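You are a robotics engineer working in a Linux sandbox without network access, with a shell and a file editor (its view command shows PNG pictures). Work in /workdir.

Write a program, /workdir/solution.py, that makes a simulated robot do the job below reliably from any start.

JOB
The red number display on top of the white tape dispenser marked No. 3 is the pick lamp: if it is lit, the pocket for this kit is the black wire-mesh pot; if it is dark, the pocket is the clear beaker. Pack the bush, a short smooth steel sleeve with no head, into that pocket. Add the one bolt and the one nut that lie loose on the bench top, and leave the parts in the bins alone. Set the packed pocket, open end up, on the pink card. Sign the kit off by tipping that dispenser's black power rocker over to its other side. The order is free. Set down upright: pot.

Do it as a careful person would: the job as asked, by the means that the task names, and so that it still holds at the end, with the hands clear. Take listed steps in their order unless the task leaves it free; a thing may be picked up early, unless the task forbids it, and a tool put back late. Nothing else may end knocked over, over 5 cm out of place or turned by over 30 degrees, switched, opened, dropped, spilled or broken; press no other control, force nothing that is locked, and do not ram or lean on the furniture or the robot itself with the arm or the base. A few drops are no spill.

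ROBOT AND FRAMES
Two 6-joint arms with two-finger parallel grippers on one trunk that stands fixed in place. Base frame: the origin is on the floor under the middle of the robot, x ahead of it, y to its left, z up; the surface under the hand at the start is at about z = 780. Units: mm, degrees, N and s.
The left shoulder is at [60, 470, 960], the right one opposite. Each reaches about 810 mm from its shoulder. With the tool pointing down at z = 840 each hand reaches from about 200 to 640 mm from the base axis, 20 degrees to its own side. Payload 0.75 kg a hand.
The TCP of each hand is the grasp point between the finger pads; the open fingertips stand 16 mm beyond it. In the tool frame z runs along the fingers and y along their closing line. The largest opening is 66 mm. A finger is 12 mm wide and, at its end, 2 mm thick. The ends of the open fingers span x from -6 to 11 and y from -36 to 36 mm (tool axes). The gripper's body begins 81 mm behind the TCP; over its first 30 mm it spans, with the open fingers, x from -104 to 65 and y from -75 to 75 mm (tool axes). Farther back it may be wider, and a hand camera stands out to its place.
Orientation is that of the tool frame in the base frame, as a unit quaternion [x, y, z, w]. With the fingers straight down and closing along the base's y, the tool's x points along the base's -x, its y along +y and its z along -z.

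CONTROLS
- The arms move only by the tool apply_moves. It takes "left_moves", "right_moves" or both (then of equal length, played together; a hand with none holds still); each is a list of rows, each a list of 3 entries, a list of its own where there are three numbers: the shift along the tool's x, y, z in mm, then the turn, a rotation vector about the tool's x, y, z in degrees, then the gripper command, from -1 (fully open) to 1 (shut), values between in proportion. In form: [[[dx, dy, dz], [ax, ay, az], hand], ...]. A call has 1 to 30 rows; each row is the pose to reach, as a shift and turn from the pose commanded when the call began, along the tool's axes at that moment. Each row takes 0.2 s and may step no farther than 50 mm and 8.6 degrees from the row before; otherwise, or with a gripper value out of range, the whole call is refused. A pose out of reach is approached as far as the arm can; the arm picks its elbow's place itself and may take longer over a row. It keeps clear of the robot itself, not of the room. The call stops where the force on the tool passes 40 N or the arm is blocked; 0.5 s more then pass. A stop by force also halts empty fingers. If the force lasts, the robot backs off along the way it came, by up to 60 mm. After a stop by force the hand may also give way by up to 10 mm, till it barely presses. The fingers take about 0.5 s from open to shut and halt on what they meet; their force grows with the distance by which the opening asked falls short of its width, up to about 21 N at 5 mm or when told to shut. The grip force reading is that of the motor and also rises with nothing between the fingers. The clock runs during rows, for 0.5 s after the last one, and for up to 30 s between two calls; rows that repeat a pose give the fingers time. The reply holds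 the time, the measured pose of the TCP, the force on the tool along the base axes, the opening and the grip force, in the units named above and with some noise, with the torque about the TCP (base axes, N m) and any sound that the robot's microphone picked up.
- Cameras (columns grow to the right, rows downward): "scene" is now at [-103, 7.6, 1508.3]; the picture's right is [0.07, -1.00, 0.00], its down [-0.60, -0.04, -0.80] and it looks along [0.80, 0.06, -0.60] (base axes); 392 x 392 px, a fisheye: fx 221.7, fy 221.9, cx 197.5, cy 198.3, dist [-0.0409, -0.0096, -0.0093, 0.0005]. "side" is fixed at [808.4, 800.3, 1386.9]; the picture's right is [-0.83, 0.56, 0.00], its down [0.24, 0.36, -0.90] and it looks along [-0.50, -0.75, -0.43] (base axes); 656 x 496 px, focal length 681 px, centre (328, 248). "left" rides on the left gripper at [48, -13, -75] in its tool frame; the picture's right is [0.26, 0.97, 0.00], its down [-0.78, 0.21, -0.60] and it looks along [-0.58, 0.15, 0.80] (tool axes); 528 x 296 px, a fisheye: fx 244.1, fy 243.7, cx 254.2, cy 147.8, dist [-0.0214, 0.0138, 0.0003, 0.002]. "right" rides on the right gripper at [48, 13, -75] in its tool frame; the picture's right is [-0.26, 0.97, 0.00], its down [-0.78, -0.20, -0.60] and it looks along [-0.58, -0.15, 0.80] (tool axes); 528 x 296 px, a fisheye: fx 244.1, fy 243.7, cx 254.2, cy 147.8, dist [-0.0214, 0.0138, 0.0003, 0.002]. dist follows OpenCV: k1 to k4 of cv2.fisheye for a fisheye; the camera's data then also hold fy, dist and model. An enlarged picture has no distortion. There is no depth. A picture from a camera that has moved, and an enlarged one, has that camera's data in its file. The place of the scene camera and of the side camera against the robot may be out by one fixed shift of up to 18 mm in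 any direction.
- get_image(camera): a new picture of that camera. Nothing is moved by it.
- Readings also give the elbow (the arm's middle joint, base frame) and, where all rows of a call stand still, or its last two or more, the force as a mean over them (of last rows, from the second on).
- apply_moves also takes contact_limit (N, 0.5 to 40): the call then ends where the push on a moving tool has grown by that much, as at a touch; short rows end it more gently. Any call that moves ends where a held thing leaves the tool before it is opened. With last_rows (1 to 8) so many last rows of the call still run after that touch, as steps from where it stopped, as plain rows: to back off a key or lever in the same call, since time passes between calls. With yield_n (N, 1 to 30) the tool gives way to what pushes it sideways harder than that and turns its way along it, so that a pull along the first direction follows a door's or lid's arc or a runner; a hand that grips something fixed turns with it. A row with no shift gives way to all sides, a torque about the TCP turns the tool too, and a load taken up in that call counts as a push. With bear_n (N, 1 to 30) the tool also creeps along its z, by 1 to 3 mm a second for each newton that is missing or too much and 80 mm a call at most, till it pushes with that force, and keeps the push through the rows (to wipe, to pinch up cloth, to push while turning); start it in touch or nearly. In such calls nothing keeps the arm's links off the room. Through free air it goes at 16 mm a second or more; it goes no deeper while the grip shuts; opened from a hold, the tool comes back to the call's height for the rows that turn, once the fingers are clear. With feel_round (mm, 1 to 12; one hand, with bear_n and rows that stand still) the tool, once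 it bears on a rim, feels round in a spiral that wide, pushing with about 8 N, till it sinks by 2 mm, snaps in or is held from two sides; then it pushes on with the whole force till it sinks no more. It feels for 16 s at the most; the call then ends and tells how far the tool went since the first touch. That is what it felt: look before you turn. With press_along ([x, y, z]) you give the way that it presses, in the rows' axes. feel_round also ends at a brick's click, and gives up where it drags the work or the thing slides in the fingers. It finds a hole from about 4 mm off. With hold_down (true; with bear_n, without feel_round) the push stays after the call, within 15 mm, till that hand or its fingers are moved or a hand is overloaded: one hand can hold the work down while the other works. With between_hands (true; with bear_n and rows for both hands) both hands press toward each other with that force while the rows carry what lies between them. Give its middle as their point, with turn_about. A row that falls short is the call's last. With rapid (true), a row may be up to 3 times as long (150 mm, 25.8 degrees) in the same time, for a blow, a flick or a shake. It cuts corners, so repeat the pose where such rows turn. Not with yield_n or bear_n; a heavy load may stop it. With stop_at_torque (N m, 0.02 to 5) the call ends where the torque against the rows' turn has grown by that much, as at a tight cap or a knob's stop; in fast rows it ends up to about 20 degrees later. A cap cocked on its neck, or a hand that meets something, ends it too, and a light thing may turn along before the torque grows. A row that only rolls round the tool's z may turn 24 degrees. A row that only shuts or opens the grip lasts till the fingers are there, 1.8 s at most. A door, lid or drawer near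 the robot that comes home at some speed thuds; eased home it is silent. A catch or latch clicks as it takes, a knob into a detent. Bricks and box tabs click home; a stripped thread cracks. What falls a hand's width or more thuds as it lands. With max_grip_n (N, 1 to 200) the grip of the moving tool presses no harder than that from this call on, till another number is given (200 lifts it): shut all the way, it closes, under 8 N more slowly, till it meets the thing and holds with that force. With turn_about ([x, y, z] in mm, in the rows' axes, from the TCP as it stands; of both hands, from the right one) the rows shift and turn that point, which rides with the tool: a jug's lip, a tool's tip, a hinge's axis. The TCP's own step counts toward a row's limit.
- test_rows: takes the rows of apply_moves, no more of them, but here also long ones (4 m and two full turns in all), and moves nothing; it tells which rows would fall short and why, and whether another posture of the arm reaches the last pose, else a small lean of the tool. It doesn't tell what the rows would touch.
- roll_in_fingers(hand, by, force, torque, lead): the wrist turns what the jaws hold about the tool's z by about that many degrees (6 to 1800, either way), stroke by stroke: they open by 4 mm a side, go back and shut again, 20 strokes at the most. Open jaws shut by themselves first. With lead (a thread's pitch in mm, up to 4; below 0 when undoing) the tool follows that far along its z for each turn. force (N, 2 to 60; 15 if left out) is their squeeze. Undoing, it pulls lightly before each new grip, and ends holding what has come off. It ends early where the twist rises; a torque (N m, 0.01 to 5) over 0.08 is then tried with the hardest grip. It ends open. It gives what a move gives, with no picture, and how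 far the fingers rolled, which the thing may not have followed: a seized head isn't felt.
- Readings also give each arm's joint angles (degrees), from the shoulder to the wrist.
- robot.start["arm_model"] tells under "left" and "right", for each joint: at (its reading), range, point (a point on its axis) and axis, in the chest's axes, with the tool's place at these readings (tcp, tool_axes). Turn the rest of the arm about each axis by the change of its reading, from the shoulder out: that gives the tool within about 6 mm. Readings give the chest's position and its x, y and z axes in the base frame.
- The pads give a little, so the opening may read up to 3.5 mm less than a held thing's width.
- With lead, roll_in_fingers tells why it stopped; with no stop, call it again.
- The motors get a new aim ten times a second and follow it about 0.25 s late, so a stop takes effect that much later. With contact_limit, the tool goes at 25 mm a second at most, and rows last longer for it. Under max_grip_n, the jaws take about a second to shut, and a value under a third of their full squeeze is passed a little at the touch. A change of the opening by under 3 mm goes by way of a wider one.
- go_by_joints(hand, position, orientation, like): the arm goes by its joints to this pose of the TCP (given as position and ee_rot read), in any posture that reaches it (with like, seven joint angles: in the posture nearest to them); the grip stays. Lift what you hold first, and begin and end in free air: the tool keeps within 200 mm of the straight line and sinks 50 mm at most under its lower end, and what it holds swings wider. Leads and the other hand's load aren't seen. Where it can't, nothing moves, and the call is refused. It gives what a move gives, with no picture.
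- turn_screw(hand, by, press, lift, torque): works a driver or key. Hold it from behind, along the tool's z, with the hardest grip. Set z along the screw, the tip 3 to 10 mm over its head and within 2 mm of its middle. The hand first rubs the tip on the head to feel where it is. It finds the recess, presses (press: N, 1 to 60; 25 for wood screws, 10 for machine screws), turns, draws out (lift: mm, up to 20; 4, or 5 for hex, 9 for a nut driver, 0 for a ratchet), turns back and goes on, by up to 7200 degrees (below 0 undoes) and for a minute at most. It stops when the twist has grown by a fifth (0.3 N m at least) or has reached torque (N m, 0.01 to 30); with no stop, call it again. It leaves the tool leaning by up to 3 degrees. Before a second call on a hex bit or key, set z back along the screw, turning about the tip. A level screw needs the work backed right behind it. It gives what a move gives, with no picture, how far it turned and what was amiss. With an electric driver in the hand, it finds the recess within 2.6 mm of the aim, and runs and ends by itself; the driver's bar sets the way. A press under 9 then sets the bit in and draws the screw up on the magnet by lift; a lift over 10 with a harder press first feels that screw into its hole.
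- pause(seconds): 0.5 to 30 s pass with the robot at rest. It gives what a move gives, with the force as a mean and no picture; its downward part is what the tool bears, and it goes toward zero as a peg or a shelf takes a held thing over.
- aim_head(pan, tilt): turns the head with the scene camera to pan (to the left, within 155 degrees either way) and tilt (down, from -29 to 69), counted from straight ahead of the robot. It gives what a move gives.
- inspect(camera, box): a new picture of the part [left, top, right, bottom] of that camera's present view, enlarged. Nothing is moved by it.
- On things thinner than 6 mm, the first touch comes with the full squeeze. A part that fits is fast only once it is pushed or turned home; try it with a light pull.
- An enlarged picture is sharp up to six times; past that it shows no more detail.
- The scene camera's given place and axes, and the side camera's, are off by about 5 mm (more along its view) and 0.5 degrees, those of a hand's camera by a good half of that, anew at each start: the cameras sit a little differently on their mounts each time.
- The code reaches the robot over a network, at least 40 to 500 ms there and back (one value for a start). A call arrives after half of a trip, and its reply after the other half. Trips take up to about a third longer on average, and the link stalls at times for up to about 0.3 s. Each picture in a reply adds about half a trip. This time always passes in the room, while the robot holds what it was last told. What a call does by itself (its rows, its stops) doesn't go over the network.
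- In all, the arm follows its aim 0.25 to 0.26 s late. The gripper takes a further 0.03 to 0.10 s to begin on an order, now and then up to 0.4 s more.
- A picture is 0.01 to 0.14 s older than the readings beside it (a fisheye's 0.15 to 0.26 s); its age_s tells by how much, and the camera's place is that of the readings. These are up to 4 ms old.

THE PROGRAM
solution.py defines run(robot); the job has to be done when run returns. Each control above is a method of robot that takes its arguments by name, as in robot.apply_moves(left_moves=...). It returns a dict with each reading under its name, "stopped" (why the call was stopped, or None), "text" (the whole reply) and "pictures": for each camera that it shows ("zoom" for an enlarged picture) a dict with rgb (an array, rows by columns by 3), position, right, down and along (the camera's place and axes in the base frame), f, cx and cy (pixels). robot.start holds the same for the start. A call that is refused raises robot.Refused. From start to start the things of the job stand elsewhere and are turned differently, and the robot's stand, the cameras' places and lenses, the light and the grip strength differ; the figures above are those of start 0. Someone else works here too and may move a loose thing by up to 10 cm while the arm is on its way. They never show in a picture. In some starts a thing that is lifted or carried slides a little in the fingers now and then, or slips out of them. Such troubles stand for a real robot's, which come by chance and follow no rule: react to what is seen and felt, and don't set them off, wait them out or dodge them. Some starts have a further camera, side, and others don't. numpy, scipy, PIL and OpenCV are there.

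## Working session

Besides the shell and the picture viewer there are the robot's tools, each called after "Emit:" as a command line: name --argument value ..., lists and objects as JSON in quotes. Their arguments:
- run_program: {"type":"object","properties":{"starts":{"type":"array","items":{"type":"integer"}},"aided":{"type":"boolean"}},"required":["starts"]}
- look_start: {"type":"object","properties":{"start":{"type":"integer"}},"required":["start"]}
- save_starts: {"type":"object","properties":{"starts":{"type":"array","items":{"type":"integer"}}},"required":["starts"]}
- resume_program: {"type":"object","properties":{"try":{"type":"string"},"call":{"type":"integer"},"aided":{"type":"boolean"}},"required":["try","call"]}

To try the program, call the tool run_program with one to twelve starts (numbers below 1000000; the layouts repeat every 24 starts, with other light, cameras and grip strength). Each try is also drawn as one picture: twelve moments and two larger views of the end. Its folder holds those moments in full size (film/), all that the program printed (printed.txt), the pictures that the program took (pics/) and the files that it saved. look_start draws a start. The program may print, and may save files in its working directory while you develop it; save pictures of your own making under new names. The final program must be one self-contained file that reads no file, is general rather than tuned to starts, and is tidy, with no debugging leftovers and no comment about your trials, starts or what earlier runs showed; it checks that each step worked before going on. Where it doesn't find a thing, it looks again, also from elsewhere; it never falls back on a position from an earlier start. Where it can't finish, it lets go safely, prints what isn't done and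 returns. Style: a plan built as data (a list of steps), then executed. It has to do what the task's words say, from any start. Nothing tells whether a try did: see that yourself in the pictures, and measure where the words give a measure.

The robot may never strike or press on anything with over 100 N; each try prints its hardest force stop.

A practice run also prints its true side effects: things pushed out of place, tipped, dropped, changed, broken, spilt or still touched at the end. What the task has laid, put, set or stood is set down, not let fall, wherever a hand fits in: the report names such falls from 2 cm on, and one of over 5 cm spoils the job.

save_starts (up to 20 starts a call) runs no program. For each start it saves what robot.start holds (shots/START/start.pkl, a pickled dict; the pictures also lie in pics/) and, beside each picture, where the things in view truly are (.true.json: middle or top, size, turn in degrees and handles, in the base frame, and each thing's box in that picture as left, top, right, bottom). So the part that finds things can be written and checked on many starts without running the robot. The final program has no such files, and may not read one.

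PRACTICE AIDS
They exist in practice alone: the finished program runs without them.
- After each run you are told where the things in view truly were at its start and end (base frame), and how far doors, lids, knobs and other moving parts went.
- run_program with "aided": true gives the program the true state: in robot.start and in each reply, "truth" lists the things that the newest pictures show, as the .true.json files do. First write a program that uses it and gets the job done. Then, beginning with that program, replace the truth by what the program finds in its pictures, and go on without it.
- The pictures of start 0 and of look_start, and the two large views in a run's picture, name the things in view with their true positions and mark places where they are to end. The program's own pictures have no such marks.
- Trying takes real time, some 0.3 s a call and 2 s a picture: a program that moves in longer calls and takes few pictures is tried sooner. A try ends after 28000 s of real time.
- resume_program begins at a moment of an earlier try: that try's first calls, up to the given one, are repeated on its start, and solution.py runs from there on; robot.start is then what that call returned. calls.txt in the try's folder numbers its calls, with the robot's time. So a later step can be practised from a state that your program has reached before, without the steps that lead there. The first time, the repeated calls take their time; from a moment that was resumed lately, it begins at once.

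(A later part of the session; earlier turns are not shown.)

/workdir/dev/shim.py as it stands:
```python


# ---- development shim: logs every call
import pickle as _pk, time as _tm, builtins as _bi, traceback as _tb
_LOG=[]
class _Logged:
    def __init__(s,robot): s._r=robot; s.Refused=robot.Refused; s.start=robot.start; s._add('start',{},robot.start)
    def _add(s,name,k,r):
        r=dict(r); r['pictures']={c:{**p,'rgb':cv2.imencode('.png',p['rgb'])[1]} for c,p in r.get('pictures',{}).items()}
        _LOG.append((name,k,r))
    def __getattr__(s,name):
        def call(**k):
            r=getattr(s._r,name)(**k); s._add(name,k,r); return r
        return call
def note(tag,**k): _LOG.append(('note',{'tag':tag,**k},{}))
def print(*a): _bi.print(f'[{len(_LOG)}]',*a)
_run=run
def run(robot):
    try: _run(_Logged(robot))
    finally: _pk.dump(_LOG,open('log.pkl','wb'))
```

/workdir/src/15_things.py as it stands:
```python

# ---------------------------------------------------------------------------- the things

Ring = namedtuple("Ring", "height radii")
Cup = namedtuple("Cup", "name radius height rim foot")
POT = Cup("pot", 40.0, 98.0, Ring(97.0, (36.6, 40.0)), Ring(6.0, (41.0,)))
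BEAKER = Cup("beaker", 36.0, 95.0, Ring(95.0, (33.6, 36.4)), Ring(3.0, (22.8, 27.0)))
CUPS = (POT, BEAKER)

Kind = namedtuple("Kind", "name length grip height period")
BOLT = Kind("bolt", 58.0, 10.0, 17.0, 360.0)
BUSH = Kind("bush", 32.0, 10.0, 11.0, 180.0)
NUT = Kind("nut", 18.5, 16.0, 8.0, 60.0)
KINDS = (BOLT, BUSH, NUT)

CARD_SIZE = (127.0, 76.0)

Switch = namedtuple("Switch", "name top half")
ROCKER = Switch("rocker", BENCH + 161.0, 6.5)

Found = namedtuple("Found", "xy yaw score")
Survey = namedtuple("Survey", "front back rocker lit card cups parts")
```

View /workdir/view/a.png

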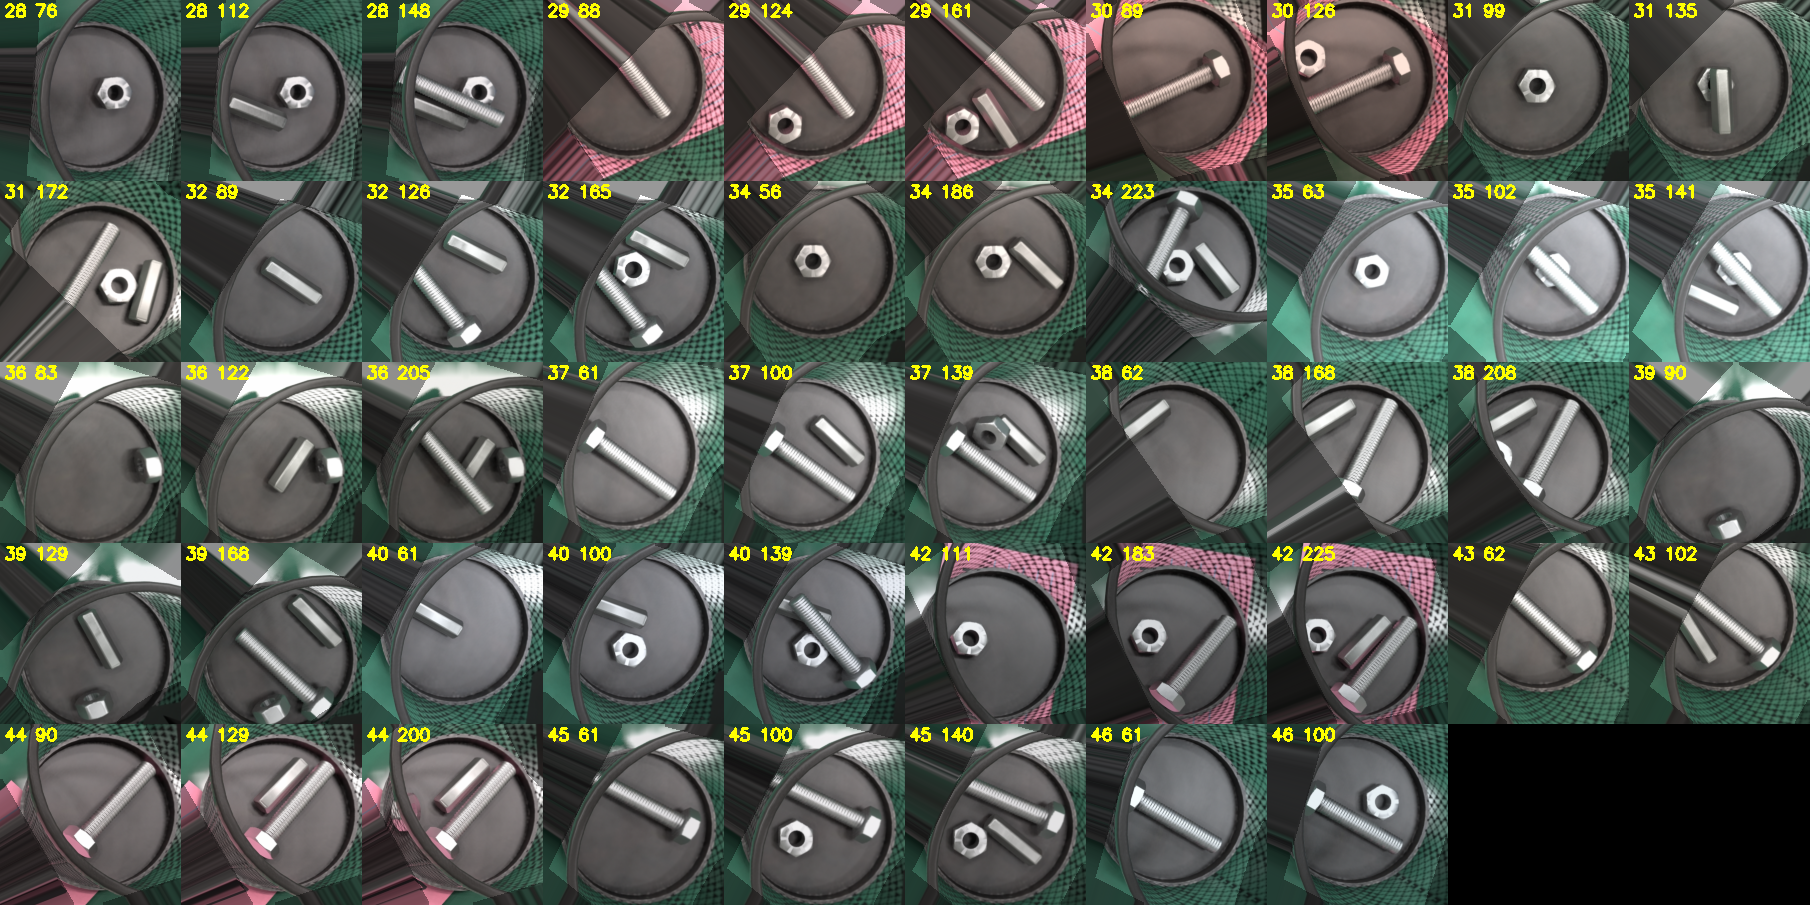

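```bash
cd /workdir && ls -la . src dev data && wc -l src/*.py && cat dev/build.sh
```

```text
.:
total 84
drwxr-xr-x 11 agent agent  4096 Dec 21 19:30 .
drwxr-xr-x 22 root  root   4096 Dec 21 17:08 ..
drwx------  3 agent agent  4096 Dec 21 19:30 .config
drwxr-xr-x  2 agent agent  4096 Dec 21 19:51 data
drwxr-xr-x  2 agent agent  4096 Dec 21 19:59 dev
drwxr-xr-x  2 agent agent  4096 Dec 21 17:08 pics
drwxr-xr-x 37 agent agent  4096 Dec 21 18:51 runs
drwxr-xr-x 26 agent agent  4096 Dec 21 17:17 shots
-rw-r--r--  1 agent agent 39900 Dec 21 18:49 solution.py
drwxr-xr-x  2 agent agent  4096 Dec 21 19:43 src
drwxr-xr-x  3 agent agent  4096 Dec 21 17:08 start0
drwxr-xr-x  2 agent agent  4096 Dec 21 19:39 view

data:
total 747672
drwxr-xr-x  2 agent agent      4096 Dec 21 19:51 .
drwxr-xr-x 11 agent agent      4096 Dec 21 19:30 ..
-rw-r--r--  1 agent agent  12770314 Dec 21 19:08 arrived.pkl
-rw-r--r--  1 agent agent   7317614 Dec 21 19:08 back.pkl
-rw-r--r--  1 agent agent 100041528 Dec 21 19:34 cand0.pkl
-rw-r--r--  1 agent agent 100041528 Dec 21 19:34 cand1.pkl
-rw-r--r--  1 agent agent 103587281 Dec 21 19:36 cand2.pkl
-rw-r--r--  1 agent agent 100356337 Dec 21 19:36 cand3.pkl
-rw-r--r--  1 agent agent  43865408 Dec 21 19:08 cup.pkl
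-rw-r--r--  1 agent agent  15491293 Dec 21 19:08 dispenser.pkl
-rw-r--r--  1 agent agent   3145675 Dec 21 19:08 down.pkl
-rw-r--r--  1 agent agent      3532 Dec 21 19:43 err.pkl
-rw-r--r--  1 agent agent  12421571 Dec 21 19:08 fingers.pkl
-rw-r--r--  1 agent agent  20986090 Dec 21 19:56 h0.pkl
-rw-r--r--  1 agent agent  20834092 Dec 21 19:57 h1.pkl
-rw-r--r--  1 agent agent  28188580 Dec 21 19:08 inside.pkl
-rw-r--r--  1 agent agent   6596450 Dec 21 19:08 left.pkl
-rw-r--r--  1 agent agent   4262693 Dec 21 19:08 lifted.pkl
-rw-r--r--  1 agent agent   5076447 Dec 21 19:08 overview.pkl
-rw-r--r--  1 agent agent  89138954 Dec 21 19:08 part.pkl
-rw-r--r--  1 agent agent  19535847 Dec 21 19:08 rocker.pkl
-rw-r--r--  1 agent agent  10442886 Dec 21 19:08 shut.pkl
-rw-r--r--  1 agent agent  61441088 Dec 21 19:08 tile.pkl

dev:
total 172
drwxr-xr-x  2 agent agent 4096 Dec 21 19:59 .
drwxr-xr-x 11 agent agent 4096 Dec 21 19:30 ..
-rw-r--r--  1 agent agent 1694 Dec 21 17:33 arm0.py
-rwxr-xr-x  1 agent agent  356 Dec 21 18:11 build.sh
-rw-r--r--  1 agent agent 3765 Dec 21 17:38 lib.py
-rw-r--r--  1 agent agent  486 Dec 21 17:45 logs.py
-rw-r--r--  1 agent agent  933 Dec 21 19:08 mkdata.py
-rw-r--r--  1 agent agent  862 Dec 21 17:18 mont.py
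-rw-r--r--  1 agent agent  721 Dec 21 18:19 moves.py
-rw-r--r--  1 agent agent 1381 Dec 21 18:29 plantest.py
-rw-r--r--  1 agent agent 4050 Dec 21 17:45 probe3.py
-rw-r--r--  1 agent agent 4569 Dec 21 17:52 probe4.py
-rw-r--r--  1 agent agent 2669 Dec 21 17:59 probe5.py
-rw-r--r--  1 agent agent  915 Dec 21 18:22 probe6.py
-rw-r--r--  1 agent agent  779 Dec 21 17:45 shim.py
-rw-r--r--  1 agent agent  415 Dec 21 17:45 showlog.py
-rw-r--r--  1 agent agent 2961 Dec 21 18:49 stub.py
-rw-r--r--  1 agent agent  856 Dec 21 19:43 sv.py
-rw-r--r--  1 agent agent 1558 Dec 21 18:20 sysid.py
-rw-r--r--  1 agent agent 1059 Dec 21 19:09 t1.py
-rw-r--r--  1 agent agent  981 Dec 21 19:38 t10.py
-rw-r--r--  1 agent agent  950 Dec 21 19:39 t11.py
-rw-r--r--  1 agent agent  915 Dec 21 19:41 t12.py
-rw-r--r--  1 agent agent 1755 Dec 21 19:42 t13.py
-rw-r--r--  1 agent agent  639 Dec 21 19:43 t14.py
-rw-r--r--  1 agent agent 2934 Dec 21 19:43 t15.py
-rw-r--r--  1 agent agent 1106 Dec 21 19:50 t16.py
-rw-r--r--  1 agent agent 1106 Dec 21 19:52 t17.py
-rw-r--r--  1 agent agent 1206 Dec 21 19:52 t18.py
-rw-r--r--  1 agent agent  828 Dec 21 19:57 t19.py
-rw-r--r--  1 agent agent 2226 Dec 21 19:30 t2.py
-rw-r--r--  1 agent agent  316 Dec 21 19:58 t20.py
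-rw-r--r--  1 agent agent 1031 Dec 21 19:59 t21.py
-rw-r--r--  1 agent agent  919 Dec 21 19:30 t3.py
-rw-r--r--  1 agent agent 1396 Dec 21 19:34 t4.py
-rw-r--r--  1 agent agent 1235 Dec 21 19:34 t5.py
-rw-r--r--  1 agent agent 1565 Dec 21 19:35 t6.py
-rw-r--r--  1 agent agent 1028 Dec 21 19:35 t7.py
-rw-r--r--  1 agent agent 1282 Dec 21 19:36 t8.py
-rw-r--r--  1 agent agent  840 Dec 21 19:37 t9.py
-rw-r--r--  1 agent agent  379 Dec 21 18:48 track.py
-rw-r--r--  1 agent agent  958 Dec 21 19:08 vis.py

src:
total 80
drwxr-xr-x  2 agent agent  4096 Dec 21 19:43 .
drwxr-xr-x 11 agent agent  4096 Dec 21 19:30 ..
-rw-r--r--  1 agent agent  1355 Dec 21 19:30 10_head.py
-rw-r--r--  1 agent agent   826 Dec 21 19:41 15_things.py
-rw-r--r--  1 agent agent  6439 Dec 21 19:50 20_picture.py
-rw-r--r--  1 agent agent  2599 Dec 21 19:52 25_match.py
-rw-r--r--  1 agent agent  5599 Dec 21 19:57 30_parts.py
-rw-r--r--  1 agent agent  1929 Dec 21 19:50 32_panel.py
-rw-r--r--  1 agent agent 10279 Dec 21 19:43 40_arm.py
-rw-r--r--  1 agent agent 12131 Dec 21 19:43 50_plan.py
-rw-r--r--  1 agent agent  1096 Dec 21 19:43 52_fingers.py
-rw-r--r--  1 agent agent 10385 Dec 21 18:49 60_job.py
   44 src/10_head.py
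   22 src/15_things.py
  124 src/20_picture.py
   63 src/25_match.py
  113 src/30_parts.py
   45 src/32_panel.py
  224 src/40_arm.py
  246 src/50_plan.py
   23 src/52_fingers.py
  239 src/60_job.py
 1143 total
#!/bin/sh
# usage: build.sh stub|dev|final
cd /workdir
case $1 in
stub) cat src/10_head.py src/15_things.py src/20_picture.py src/40_arm.py src/50_plan.py dev/stub.py src/60_job.py dev/shim.py > solution.py;;
dev) cat src/[0-9]*.py dev/shim.py > solution.py;;
final) cat src/[0-9]*.py > solution.py;;
esac
python3 -c "import solution" && wc -l solution.py
```

```bash
cd /workdir && cat src/10_head.py src/15_things.py src/20_picture.py src/25_match.py
```

```text
"""Pack a bush, a bolt and a nut into the pocket that the pick lamp names, set the pocket
on the pink card and tip the tape dispenser's power rocker.

The head camera surveys the bench, a plan is built from what it shows as a list of steps,
and the steps are carried out under the eye of the hand cameras. Each step checks its own
result; after a failed step, and after the last one, the bench is surveyed anew.

Units are mm, degrees and N. A pose is the array [x, y, z, yaw, lean x, lean y]: the point
between the fingertips, the hand's turn about the vertical, and the angles by which the
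fingers point away from straight down.
"""
from collections import namedtuple
from functools import lru_cache
from itertools import product

import cv2
import numpy as np
from scipy import fft, ndimage
from scipy.spatial.transform import Rotation

BENCH = 780.0
SIDES = ("right", "left")


class Setback(Exception):
    """A step did not work out, so the bench has to be surveyed again."""


def heading(degrees):
    angle = np.radians(degrees)
    return np.stack([np.cos(angle), np.sin(angle)], axis=-1)


def bearing(vector):
    return float(np.degrees(np.arctan2(vector[1], vector[0])))


def wrapped(degrees, period=360.0):
    return (degrees + period / 2) % period - period / 2


def distance(a, b):
    return float(np.hypot(a[0] - b[0], a[1] - b[1]))


# ---------------------------------------------------------------------------- the things

Ring = namedtuple("Ring", "height radii")
Cup = namedtuple("Cup", "name radius height rim foot")
POT = Cup("pot", 40.0, 98.0, Ring(97.0, (36.6, 40.0)), Ring(6.0, (41.0,)))
BEAKER = Cup("beaker", 36.0, 95.0, Ring(95.0, (33.6, 36.4)), Ring(3.0, (22.8, 27.0)))
CUPS = (POT, BEAKER)

Kind = namedtuple("Kind", "name length grip height period")
BOLT = Kind("bolt", 58.0, 10.0, 17.0, 360.0)
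BUSH = Kind("bush", 32.0, 10.0, 11.0, 180.0)
NUT = Kind("nut", 18.5, 16.0, 8.0, 60.0)
KINDS = (BOLT, BUSH, NUT)

CARD_SIZE = (127.0, 76.0)

Switch = namedtuple("Switch", "name top half")
ROCKER = Switch("rocker", BENCH + 161.0, 6.5)

Found = namedtuple("Found", "xy yaw score")
Survey = namedtuple("Survey", "front back rocker lit card cups parts")


# ---------------------------------------------------------------------------- pictures

FAINT = 8.0         # grey levels per pixel at which an edge counts half


class Picture:
    """A camera's picture with its place and lens; clear marks the pixels that show the room."""

    def __init__(self, data):
        self.rgb = data["rgb"]
        self.position = np.array(data["position"])
        self.axes = np.array([data["right"], data["down"], data["along"]]).T
        self.focal = np.array([data["f"], data.get("fy", data["f"])])
        self.centre = np.array([data["cx"], data["cy"]])
        self.dist = data.get("dist") if data.get("model") == "fisheye" else None
        self.size = np.array(self.rgb.shape[1::-1])
        self.clear = np.ones(self.rgb.shape[:2], np.uint8)

    def project(self, points):
        local = (np.asarray(points) - self.position) @ self.axes
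        across, depth = local[..., :2], local[..., 2:]
        if self.dist is None:
            return self.centre + self.focal * across / np.maximum(depth, 1.0)
        off_axis = np.linalg.norm(across, axis=-1, keepdims=True) + 1e-9
        angle = np.arctan2(off_axis, depth)
        bent = angle * np.polyval([*self.dist[::-1], 1.0], np.minimum(angle * angle, 2.5))
        return self.centre + self.focal * across * bent / off_axis

    def box_round(self, point, radius):
        """The square of the picture that holds a ball of this radius round the point."""
        half = self.focal[0] * radius / np.linalg.norm(point - self.position)
        half = min(half, self.size.min() / 2 - 1)
        middle = np.clip(self.project(point), half, self.size - 1 - half)
        return [int(round(edge)) for edge in np.r_[middle - half, middle + half]]

    def hide(self, points):
        """Marks the convex solid with these corners as being in the way."""
        cv2.fillConvexPoly(self.clear, cv2.convexHull(self.project(points).astype(np.int32)), 0)


def joined(pictures):
    """One picture out of enlarged parts of the same camera's view."""
    focal = np.median([picture.focal[0] for picture in pictures])
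    spans = np.array([[(edge - picture.centre) * focal / picture.focal for edge in (0, picture.size)]
                      for picture in pictures])
    centre = -spans[:, 0].min(axis=0)
    size = tuple(int(side) for side in spans[:, 1].max(axis=0) + centre)
    total = np.zeros((size[1], size[0], 4), np.float32)
    for picture, (low, _) in zip(pictures, spans):
        weight = np.outer(*(np.bartlett(side) for side in picture.size[::-1]))[..., None]
        layers = np.dstack([picture.rgb * weight, weight]).astype(np.float32)
        total += cv2.warpAffine(layers, np.c_[np.diag(focal / picture.focal), low + centre], size)
    right, down, along = pictures[0].axes.T
    whole = Picture({"rgb": total[..., :3] / (total[..., 3:] + 1e-9), "position": pictures[0].position,
                     "right": right, "down": down, "along": along,
                     "f": focal, "cx": centre[0], "cy": centre[1]})
    whole.clear = (total[..., 3] > 1e-4).astype(np.uint8)
    return whole


def green_share(rgb):
    return (rgb[..., 1] - rgb[..., 0]) / (rgb[..., 1] + rgb[..., 0] + 20.0)


def grid(half, grain):
    """Offsets on a level grid: columns run along the base's x and rows along its y."""
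    counts = (np.broadcast_to(half, 2) / grain).astype(int)
    return grain * np.stack(np.meshgrid(*(np.arange(-count, count + 1) for count in counts)), axis=-1)


class TopView:
    """A picture as it would look from straight above if all that it shows lay at one height."""

    def __init__(self, picture, centre, half, height, grain):
        self.centre, self.height, self.grain = np.array(centre[:2], dtype=float), height, grain
        self.eye = picture.position - np.r_[self.centre, height]
        self.offsets = grid(half, grain)
        self.places = self.centre + self.offsets
        pixels = picture.project(np.dstack([self.places, np.full(self.places.shape[:2], height)]))
        pixels = pixels.astype(np.float32)
        spacing = picture.focal[0] * grain / np.linalg.norm(self.eye)
        smooth = cv2.GaussianBlur(picture.rgb.astype(np.float32), (0, 0), max(0.45 * spacing, 0.3))
        self.rgb = cv2.remap(smooth, pixels, None, cv2.INTER_LINEAR, borderMode=cv2.BORDER_REPLICATE)
        self.soft = cv2.GaussianBlur(self.rgb, (0, 0), 0.7)
        clear = cv2.remap(picture.clear, pixels, None, cv2.INTER_NEAREST)
        self.seen = cv2.erode(clear, np.ones((5, 5))).astype(np.float32)
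        self.mat = max(np.percentile(green_share(smooth[::4, ::4]), 80), 0.12)

    def greenness(self):
        """About 1 on the bench's mat, 0 on grey things and below 0 on pink ones."""
        return green_share(self.soft) / self.mat

    def greyness(self):
        greenness = self.greenness()
        return self.seen * np.clip(np.minimum(1.0 - greenness, 1.2 + 3.0 * greenness), 0.0, 1.0)

    def gradients(self):
        dx, dy = (cv2.Sobel(self.soft, -1, order, 1 - order, scale=0.125) for order in (1, 0))
        return [self.seen * (a * b).mean(axis=2) for a, b in ((dx, dx), (dy, dy), (dx, dy))]

    def edges(self):
        """Two channels that hold each edge's direction, as a doubled angle, and its strength."""
        xx, yy, xy = self.gradients()
        strength = np.sqrt(xx + yy) + 1e-3
        scale = strength * (cv2.dilate(strength, np.ones((3, 3))) + FAINT)
        return (xx - yy) / scale, 2.0 * xy / scale

    def stencil(self, solids, half, scale=1.0):
        """How convex solids that stand at the view's centre cover the view, out to half mm."""
        size, fine = 2 * int(half / self.grain) + 1, 4
        canvas = np.zeros((size * fine, size * fine), np.uint8)
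        for corners in solids:
            rays = corners - (0.0, 0.0, self.height) - self.eye
            flat = self.eye[:2] - rays[:, :2] * self.eye[2] / rays[:, 2:]
            spots = np.round(8 * (fine * (scale * flat / self.grain + size / 2) - 0.5)).astype(np.int32)
            cv2.fillConvexPoly(canvas, cv2.convexHull(spots), 255, shift=3)
        return cv2.resize(canvas, (size, size), interpolation=cv2.INTER_AREA).astype(np.float32) / 255.0

    def peak(self, scores, yaws=0.0):
        """The best place of a map of scores."""
        spot = np.unravel_index(scores.argmax(), scores.shape)
        return Found(self.places[spot], float(np.broadcast_to(yaws, scores.shape)[spot]), float(scores[spot]))


class Matcher:
    """Slides kernels over as many channels and adds up what they measure."""

    def __init__(self, *channels):
        self.shape = np.array(channels[0].shape)
        self.padded = [fft.next_fast_len(int(side), real=True) for side in self.shape]
        self.spectra = fft.rfft2(np.float32(channels), self.padded)

    def scores(self, *kernels):
        """The score at each place; it is 0 where the kernels would reach beyond the channels."""
        spectrum = (self.spectra * fft.rfft2(np.float32(kernels), self.padded).conj()).sum(axis=0)
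        rows, columns = self.shape - len(kernels[0]) + 1
        return np.pad(fft.irfft2(spectrum, self.padded)[:rows, :columns], len(kernels[0]) // 2)

    def best_turns(self, kernels_at, yaws, scales=(1.0,)):
        """At each place the best score among these turns and scales, and the turn that gives it."""
        best, best_yaw = np.full(self.shape, -np.inf), np.zeros(self.shape)
        for yaw, scale in product(yaws, scales):
            scores = self.scores(*kernels_at(yaw, scale))
            best_yaw[scores > best] = yaw
            best = np.maximum(best, scores)
        return best, best_yaw


def outline(*stencils, weight=1.0):
    """The two kernels that measure how much of the stencils' outlines lies on edges."""
    kernels = np.zeros((3, *stencils[0].shape), np.float32)
    for stencil in stencils:
        dy, dx = np.gradient(cv2.GaussianBlur(stencil, (0, 0), 0.5))
        strength = np.hypot(dx, dy) + 1e-6
        kernels += [(dx * dx - dy * dy) / strength, 2.0 * dx * dy / strength, strength]
    return weight * kernels[:2] / (weight * kernels[2]).sum()


def grown(stencil, pixels):
    return np.maximum(stencil, ndimage.distance_transform_edt(stencil < 0.5) <= pixels)


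def contrast(stencil, pixels):
    """The kernel that measures the stencil's inside against a band round it."""
    band = grown(stencil, pixels) - stencil
    return stencil / stencil.sum() - band / band.sum()


def prism(radius, corners, low, high, phase=0.0):
    ring = radius * heading(phase + np.arange(corners) * 360.0 / corners)
    return np.vstack([np.c_[ring, np.full(corners, z)] for z in (low, high)])


def lying(points, height):
    """An upright solid, laid along x with its axis at this height over the bench."""
    return points[:, ::-1] + (0.0, 0.0, BENCH + height)


def slab(xs, ys, z):
    return np.array([(x, y, z) for x in xs for y in ys], dtype=float)


def turned(solids, yaw):
    turn = Rotation.from_euler("z", yaw, degrees=True).as_matrix()
    return [points @ turn.T for points in solids]
```

```bash
cd /workdir && cat src/30_parts.py src/32_panel.py src/40_arm.py src/52_fingers.py
```

```text
# ---------------------------------------------------------------------------- finding things

# Each part as convex solids: its body, the faces that shine, and its hole.
Shape = namedtuple("Shape", "body bright hole")
SHANK = np.vstack([lying(prism(4.7, 12, -22.0, -22.0), 8.3), lying(prism(4.7, 12, 28.5, 28.5), 4.8)])
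SLEEVE = lying(prism(5.5, 12, -16.0, 16.0), 5.5)
SHAPES = {
    BOLT: Shape([SHANK, lying(prism(9.6, 6, -28.5, -22.0, 30.0), 8.5)],
                [SHANK, slab((-28.5, -21.5), (-4.8, 4.8), BENCH + 16.8)], []),
    BUSH: Shape([SLEEVE], [SLEEVE], []),
    NUT: Shape([prism(9.2, 6, BENCH, BENCH + 7.5)], [prism(9.2, 6, BENCH + 7.5, BENCH + 7.5)],
               [prism(4.6, 16, BENCH + 8.0, BENCH + 8.0)]),
}
PART_MARGIN, SURE_PART = 16.0, 0.33
SCALES = np.arange(0.88, 1.21, 0.02)


def part_scores(picture, kind, near, reach, grain, yaws, scales):
    """A top view, and at each place of it how well the part's outline fits there, and how turned."""
    half = kind.length / 2 + PART_MARGIN
    view = TopView(picture, near, np.add(reach, half), BENCH + 5.0, grain)
    weight = 1.0 + 3.5 * np.minimum(2.0 * np.linalg.norm(grid(half, grain), axis=-1) / kind.length, 1.0) ** 4

    def kernels_at(yaw, scale):
        body, bright, hole = (view.stencil(turned(solids, yaw), half, scale) for solids in SHAPES[kind])
        return *outline(body, bright, hole, weight=weight), 0.3 * contrast(bright, 3.0 / grain)

    return view, *Matcher(*view.edges(), view.greyness()).best_turns(kernels_at, yaws, scales)


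def refined_part(picture, kind, rough, scales):
    """The part's exact place. The score is cut where edges run on beyond its outline."""
    yaws = rough.yaw + np.linspace(-1.0, 1.0, 5) * 160.0 / kind.length
    view, scores, yaws = part_scores(picture, kind, rough.xy, 4.0, 0.7, yaws, scales)
    found = view.peak(scores, yaws)
    half = kind.length / 2 + PART_MARGIN
    view = TopView(picture, found.xy, half, BENCH + 5.0, 0.7)
    body = view.stencil(turned(SHAPES[kind].body, found.yaw), half, max(scales))
    energy = sum(view.gradients()[:2])
    own, close, wide = ((energy * grown(body, width / view.grain)).sum() for width in (1.5, 3.0, 13.0))
    return found._replace(score=found.score * own / (own + wide - close + 1e-6))


def parts_seen(picture, kind, near, reach, yaw=0.0, turn=180.0, scales=(1.0,)):
    """The likeliest places of a part within reach of near and turned from yaw by up to turn."""
    step = 280.0 / kind.length
    steps = int(min(turn, kind.period / 2) / step)
    yaws = yaw + step * np.arange(-steps, steps + 1)
    view, scores, yaws = part_scores(picture, kind, near, reach, 1.0, yaws, scales[::2])
    finds = []
    for _ in range(3):
        rough = view.peak(scores, yaws)
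        if rough.score > 0.15:
            finds.append(refined_part(picture, kind, rough, scales))
        scores[np.linalg.norm(view.places - rough.xy, axis=-1) < 8.0] = 0.0
    return finds


def ring_scores(picture, ring, near, reach, grain, scales):
    """A top view, and at each place of it how much of the ring's visible part lies on edges."""
    half = 52.0
    view = TopView(picture, near, np.add(reach, half), BENCH + ring.height, grain)
    away = np.linalg.norm(grid(half, grain), axis=-1)

    def kernels_at(_, scale):
        return outline(*(np.clip((scale * radius - away) / grain + 0.5, 0.0, 1.0) for radius in ring.radii))

    band = np.abs(away - ring.radii[-1]) < 2.0
    visible = Matcher(view.seen).scores(band / band.sum()).clip(0.45)
    return view, Matcher(*view.edges()).best_turns(kernels_at, [0.0], scales)[0].clip(0.0) / visible


def cup_seen(picture, cup, near, reach):
    """Where the cup's foot is, seen from afar."""
    (view, foot), (_, rim) = (ring_scores(picture, ring, near, reach, 1.0, (1.0,)) for ring in (cup.foot, cup.rim))
    return view.peak(np.sqrt(foot * cv2.dilate(rim, np.ones((9, 9)))))


def mouth_seen(picture, cup, near, reach):
    """Where the cup's mouth is, seen from close by."""
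    (view, rim), (_, foot) = (ring_scores(picture, ring, near, reach, 0.8, SCALES) for ring in (cup.rim, cup.foot))
    return view.peak(np.sqrt(rim * cv2.dilate(foot, np.ones((31, 31)))))


def card_seen(picture, near, reach):
    """The place where the card's outline takes in the most pink and the least of the mat."""
    half = np.hypot(*CARD_SIZE) / 2 + 10.0
    view = TopView(picture, near, np.add(reach, half), BENCH + 1.0, 2.0)
    greenness, (red, green, blue) = view.greenness(), cv2.split(view.soft)
    pink = (greenness < -0.1) & (blue > green) & (green > 0.55 * red) & (red > 0.7 * np.median(green))
    card = slab(*np.outer(CARD_SIZE, (-0.5, 0.5)), view.height)

    def kernels_at(yaw, _):
        inside = view.stencil(turned([card], yaw), half)
        band = grown(inside, 4) - inside
        return (inside - band) / inside.sum(), (0.3 * band - inside) / inside.sum()

    matcher = Matcher(pink * view.seen, (greenness > 0.6) * view.seen)
    return view.peak(*matcher.best_turns(kernels_at, np.arange(0.0, 180.0, 4.0)))


def loose_parts(finds, cups):
    """The best find of each kind that is neither in a cup nor a piece of a better find."""
    parts, taken = {}, [cup_post(cup, xy) for cup, xy in cups.items()]
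    for kind, found in sorted(finds, key=lambda find: -find[1].score):
        posts = part_posts(kind, found)
        free = all(distance(mine.xy, other.xy) > other.radius + 1.0 for mine in posts for other in taken)
        if kind not in parts and found.score > SURE_PART and free:
            parts[kind] = found
            taken += posts
    return parts


# The dispenser's dark key panel, counted from the power rocker's middle.
PANEL_TOP = BENCH + 155.0
PANEL_X, PANEL_Y = (-16.7, 16.7), (-113.0, 15.5)
DISPLAY = np.array([0.0, -101.0])
PANEL_TURNS = np.arange(-12.0, 12.1, 2.0)


def whiteness(view):
    grey = view.soft.min(axis=2)
    return view.seen * np.clip(4.0 * grey / np.percentile(grey, 98) - 2.4, -1.0, 1.0)


def panel_seen(picture, near, reach):
    """The rocker's place, by the dark panel on the dispenser's white top."""
    half = 10.0 - PANEL_Y[0]
    view = TopView(picture, near, np.add(reach, half), PANEL_TOP, 1.0)

    def kernels_at(yaw, _):
        return [-0.5 * contrast(view.stencil(turned([slab(PANEL_X, PANEL_Y, PANEL_TOP)], yaw), half), 6)]

    return view.peak(*Matcher(whiteness(view)).best_turns(kernels_at, PANEL_TURNS))


def display_lit(picture, rocker):
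    middle = rocker.xy + turned([np.r_[DISPLAY, 0.0]], rocker.yaw)[0][:2]
    red, green, blue = cv2.split(TopView(picture, middle, (13.0, 8.0), PANEL_TOP, 0.5).rgb)
    return bool(np.percentile(red - np.maximum(green, blue), 90) > 35.0)


def rocker_seen(picture, near, reach):
    """The rocker's place from close by, by its marks O and I and by the panel's end."""
    top, half = ROCKER.top, 24.0
    view = TopView(picture, near, reach + half, top, 0.35)
    shapes = [*(prism(radius, 20, top, top) - (0.0, 5.35, 0.0) for radius in (3.05, 1.85)),
              slab((-0.75, 0.75), (2.35, 8.35), top), slab((-8.0, 8.0), (-9.5, 9.5), top),
              slab(PANEL_X, (-40.0, PANEL_Y[1]), PANEL_TOP)]

    def kernels_at(yaw, scale):
        outer, inner, stroke, face, panel = (view.stencil([shape], half, scale) for shape in turned(shapes, yaw))
        marks = outer - inner + stroke
        return [0.3 * (marks / marks.sum() - face / face.sum()) - 0.2 * contrast(panel, 8)]

    return view.peak(*Matcher(whiteness(view)).best_turns(kernels_at, PANEL_TURNS[::2], SCALES[::2]))

# ---------------------------------------------------------------------------- arms

TIP = np.array([3.0, 0.0, 16.0])
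FINGER_HALF, FULL_OPENING = 5.3, 66.0
STRAIGHT_DOWN = np.diag([-1.0, 1.0, -1.0])


def make_pose(xy, z, yaw, lean=(0.0, 0.0)):
    return np.array([xy[0], xy[1], z, yaw, lean[0], lean[1]], dtype=float)


def shifted(pose, shift):
    return pose + np.pad(np.asarray(shift, dtype=float), (0, 6 - len(shift)))


def at_height(pose, z):
    return shifted(pose, (0.0, 0.0, z - pose[2]))


def turn_matrix(vector):
    return cv2.Rodrigues(np.radians(np.asarray(vector, dtype=float)))[0]


def turn_vector(matrix):
    return Rotation.from_matrix(matrix).as_rotvec(degrees=True)


def tool_axes(pose):
    return turn_matrix((pose[5], -pose[4], 0.0)) @ turn_matrix((0.0, 0.0, pose[3])) @ STRAIGHT_DOWN


def tool_frame(pose):
    axes = tool_axes(pose)
    return pose[:3] - axes @ TIP, axes


def in_short_rows(frames):
    """The tool frames, with more between them wherever one row could not make the step."""
    rows = frames[:1]
    for (tcp, axes), (next_tcp, next_axes) in zip(frames, frames[1:]):
        turn = turn_vector(next_axes @ axes.T)
        count = int(max(np.linalg.norm(next_tcp - tcp) / 45.0, np.linalg.norm(turn) / 8.0)) + 1
        for share in np.arange(1, count + 1) / count:
            rows.append((tcp + share * (next_tcp - tcp), turn_matrix(share * turn) @ axes))
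    return rows


class Chain:
    """The kinematics of one arm."""

    JOINTS = [0, 1, 3, 4, 5, 6]
    LONGEST, COMFORTABLE, SHORTEST = 566.0, 545.0, 200.0

    def __init__(self, start, side):
        model = start["arm_model"][side]
        chest, origin = np.array(start["chest axes"]).T, np.array(start["chest position"])
        self.rest = np.array(model["at"])[self.JOINTS]
        self.limits = np.array(model["range"])[self.JOINTS]
        self.points = np.array(model["point"])[self.JOINTS] @ chest.T + origin
        axes = np.array(model["axis"])[self.JOINTS] @ chest.T
        self.axes = axes / np.linalg.norm(axes, axis=1, keepdims=True)
        self.tcp = chest @ model["tcp"] + origin
        self.tool = chest @ Rotation.from_matrix(np.array(model["tool_axes"]).T).as_matrix()
        self.shoulder = self.points[1]
        self.hand_length = float((self.tcp - self.points[4]) @ self.tool[:, 2])

    def forward(self, joints):
        """The TCP, the tool's axes and the Jacobian at these joint angles."""
        turn, shift, axes, points = np.eye(3), np.zeros(3), [], []
        for axis, point, angle in zip(self.axes, self.points, joints - self.rest):
            axes.append(turn @ axis)
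            points.append(turn @ point + shift)
            step = turn_matrix(axis * angle)
            shift, turn = shift + turn @ (point - step @ point), turn @ step
        tcp, axes = turn @ self.tcp + shift, np.array(axes)
        jacobian = np.vstack([np.radians(np.cross(axes, tcp - points)).T, axes.T])
        return tcp, turn @ self.tool, jacobian

    def inverse(self, tcp, axes, joints):
        for _ in range(40):
            now, now_axes, jacobian = self.forward(joints)
            error = np.r_[tcp - now, turn_vector(axes @ now_axes.T)]
            if np.abs(error).max() < 0.01:
                return joints
            step = np.linalg.solve(jacobian.T @ jacobian + 1e-4 * np.eye(6), jacobian.T @ error)
            joints = joints + step * min(1.0, 12.0 / np.abs(step).max())
        raise Setback("a pose is out of the arm's reach")

    def torques(self, joints, force, moment):
        """What the motors exert beyond the arm's weight, given the force and moment readings."""
        _, axes, jacobian = self.forward(joints)
        turning = jacobian[3:].T
        at_wrist = np.degrees(jacobian[:3].T) - np.cross(turning, self.hand_length * axes[:, 2])
        return -np.r_[at_wrist[:3] @ force / 1000.0, turning[3:] @ moment]

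    def radius(self, joints):
        return distance(self.forward(joints)[0], self.shoulder)

    def azimuth(self, xy):
        return bearing(np.asarray(xy[:2]) - self.shoulder[:2])

    def near_yaw(self, yaw, xy):
        """The same turn of the hand, counted so that the wrist stays within its range."""
        return self.azimuth(xy) + wrapped(yaw - self.azimuth(xy))

    def stretch(self, pose):
        tcp, axes = tool_frame(pose)
        return float(np.linalg.norm(tcp - self.hand_length * axes[:, 2] - self.shoulder))

    def reaches(self, pose):
        outward = pose[4:] @ heading(self.azimuth(pose))
        return (self.SHORTEST < self.stretch(pose) < self.LONGEST and outward > -35.0
                and abs(pose[3] - self.azimuth(pose)) < 150.0)

    def eased(self, pose, most=45):
        """The pose, leant outward as far as it takes to spare the arm a full stretch."""
        outward = np.r_[0.0, 0.0, 0.0, 0.0, heading(self.azimuth(pose))]
        for lean in range(most):
            if self.stretch(pose + lean * outward) < self.COMFORTABLE:
                return pose + lean * outward
        return pose + most * outward


class Arm:
    """Moves one arm along straight lines and makes up for the give and friction of its joints."""

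    GIVE = np.array([0.35, 0.365, 0.21, 1.6, 0.7, 0.0])          # degrees per N m
    FRICTION = np.array([0.3, 2.1, 2.0, 0.09, 0.33, 0.0])        # N m

    def __init__(self, robot, side):
        self.robot, self.side = robot, side
        self.chain = Chain(robot.start, side)
        self.home = make_pose((300.0, self.chain.shoulder[1]), 1135.0, 0.0)
        self.grip = -1.0
        self.read(robot.start)

    def read(self, reply):
        self.tcp = np.array(reply[self.side + "_position"])
        self.axes = Rotation.from_quat(reply[self.side + "_ee_rot"]).as_matrix()
        self.opening = reply[self.side + "_opening"]
        angles = np.array(reply[self.side + "_joint angles"])[Chain.JOINTS]
        self.joints = self.chain.inverse(self.tcp, self.axes, angles)
        self.torques = self.chain.torques(self.joints, np.array(reply[self.side + "_ft_force"]),
                                          np.array(reply[self.side + "_moment"]))
        self.force = np.array(reply[self.side + "_ft_force"])
        self.heard = str(reply.get("heard", ""))
        fingers, tip = self.axes[:, 2], self.tcp + self.axes @ TIP
        lean = heading(bearing(fingers)) * np.degrees(np.arccos(np.clip(-fingers[2], -1.0, 1.0)))
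        level = turn_matrix((-lean[1], lean[0], 0.0)) @ self.axes
        self.pose = make_pose(tip, tip[2], self.chain.near_yaw(bearing(-level[:, 0]), tip), lean)

    def commands_through(self, poses, step):
        """Tool frames to command, beginning with the present one, that lead through the poses."""
        joints, torques, last = self.joints, self.torques, self.pose
        commands = [self.command_for(joints, torques)]
        for pose in poses:
            change = pose - last
            count = max(1.0, np.linalg.norm(change[:3]) / step, np.linalg.norm(change[3:]) / 5.0)
            for share in np.linspace(0.0, 1.0, int(np.ceil(count)) + 1)[1:]:
                onward = self.chain.inverse(*tool_frame(last + share * change), joints)
                lifting = np.array([0.0, 0.006 * (self.chain.radius(onward) - 170.0), 0.4, 0.0, 0.0, 0.0])
                torques = np.clip(torques + 30.0 * (onward - joints), -self.FRICTION - lifting, self.FRICTION)
                joints = onward
                commands.append(self.command_for(joints, torques))
            last = pose
        return commands

    def command_for(self, joints, torques):
        sag = np.array([0.0, 0.0022 * self.chain.radius(joints), 0.35, 0.0, 0.0, 0.0])
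        return self.chain.forward(joints + self.GIVE * torques - sag)[:2]

    def send(self, rows, **options):
        reply = self.robot.apply_moves(**{self.side + "_moves": rows}, **options)
        self.read(reply)
        if reply["stopped"]:
            raise Setback(f"the {self.side} arm was stopped: {reply['stopped']}")

    def move(self, *poses, step=26.0):
        commands = in_short_rows(self.commands_through(poses, step))
        commands += commands[-1:] * 2
        for first in range(0, len(commands) - 1, 30):
            origin, axes = commands[first]
            self.send([[(axes.T @ (tcp - origin)).tolist(), turn_vector(axes.T @ turn).tolist(), self.grip]
                       for tcp, turn in commands[first + 1:first + 31]])

    def settle(self, pose, within=2.0, step=10.0):
        """Moves to the pose and corrects till the readings agree with it."""
        for _ in range(3):
            self.move(pose, step=step)
            if distance(self.pose, pose) < within and abs(self.pose[2] - pose[2]) < 2.0 * within:
                return

    def bear_down(self, force):
        """Creeps straight down for a moment, pushing with this force; tells how far it sank."""
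        height = self.pose[2]
        self.send([[[0.0, 0.0, 0.0], [0.0, 0.0, 0.0], self.grip]] * 8,
                  bear_n=force, press_along=(-self.axes[2]).tolist())
        return height - self.pose[2]

    def touch_down(self, height):
        """Sinks until the hand, or what it holds, rests on a surface at about this height."""
        for _ in range(6):
            if self.bear_down(3.5) < 2.0 and self.pose[2] < height + 14.0:
                self.move(shifted(self.pose, (0.0, 0.0, 1.2)))
                return
            if self.pose[2] < height - 15.0:
                break
        raise Setback(f"the {self.side} hand did not meet the bench where it should")

    def lower(self, pose):
        """Sinks to the pose in short moves; tells whether nothing held the hand back."""
        for stage in np.linspace(self.pose, pose, int((self.pose[2] - pose[2]) / 14.0) + 2)[1:]:
            self.move(at_height(pose, stage[2]), step=4.0)
            if self.pose[2] > stage[2] + 6.0:
                return False
        return True

    def set_opening(self, opening, rows=1):
        grip = float(np.clip(1.0 - 2.0 * opening / FULL_OPENING, -1.0, 1.0))
        ramp = np.linspace(1.0 - 2.0 * min(self.opening / FULL_OPENING, 1.0), grip, rows + 1)[1:]
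        self.grip = grip
        self.send([[[0.0, 0.0, 0.0], [0.0, 0.0, 0.0], float(np.clip(share, -1.0, 1.0))]
                   for share in (*ramp, grip, grip)])


# ---------------------------------------------------------------------------- looking

def fingers_of(arm, length, spare=0.0):
    """The corners of the two fingers' front parts, in the base frame."""
    points = finger_points(max(arm.opening, 0.0), spare)
    points = points[points[:, 2] >= -length]
    return [arm.pose[:3] + (points * (1.0, sign, 1.0)) @ arm.axes.T for sign in (-1, 1)]


def mount_error(picture, arm):
    """By how much a hand camera sits off its given place, in tool axes, from the shut fingers."""
    apex, error = arm.pose[:3] + arm.axes @ (FINGER_HALF, 0.0, 0.0), np.zeros(3)
    for reach in (10.0, 2.0):
        view = TopView(picture, apex, reach + 12.0, apex[2], 0.2)
        wedge = view.stencil([np.vstack(fingers_of(arm, 44.0)) - np.r_[view.centre, 0.0]], 12.0)
        shade = -np.log(view.soft[..., 1] + 10.0)
        scores = Matcher(*view.edges(), shade).scores(*outline(wedge), 0.2 * contrast(wedge, 8))
        shift = np.r_[view.peak(scores).xy - view.centre, 0.0]
        picture.position -= shift
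        error += shift @ arm.axes
    return error
```

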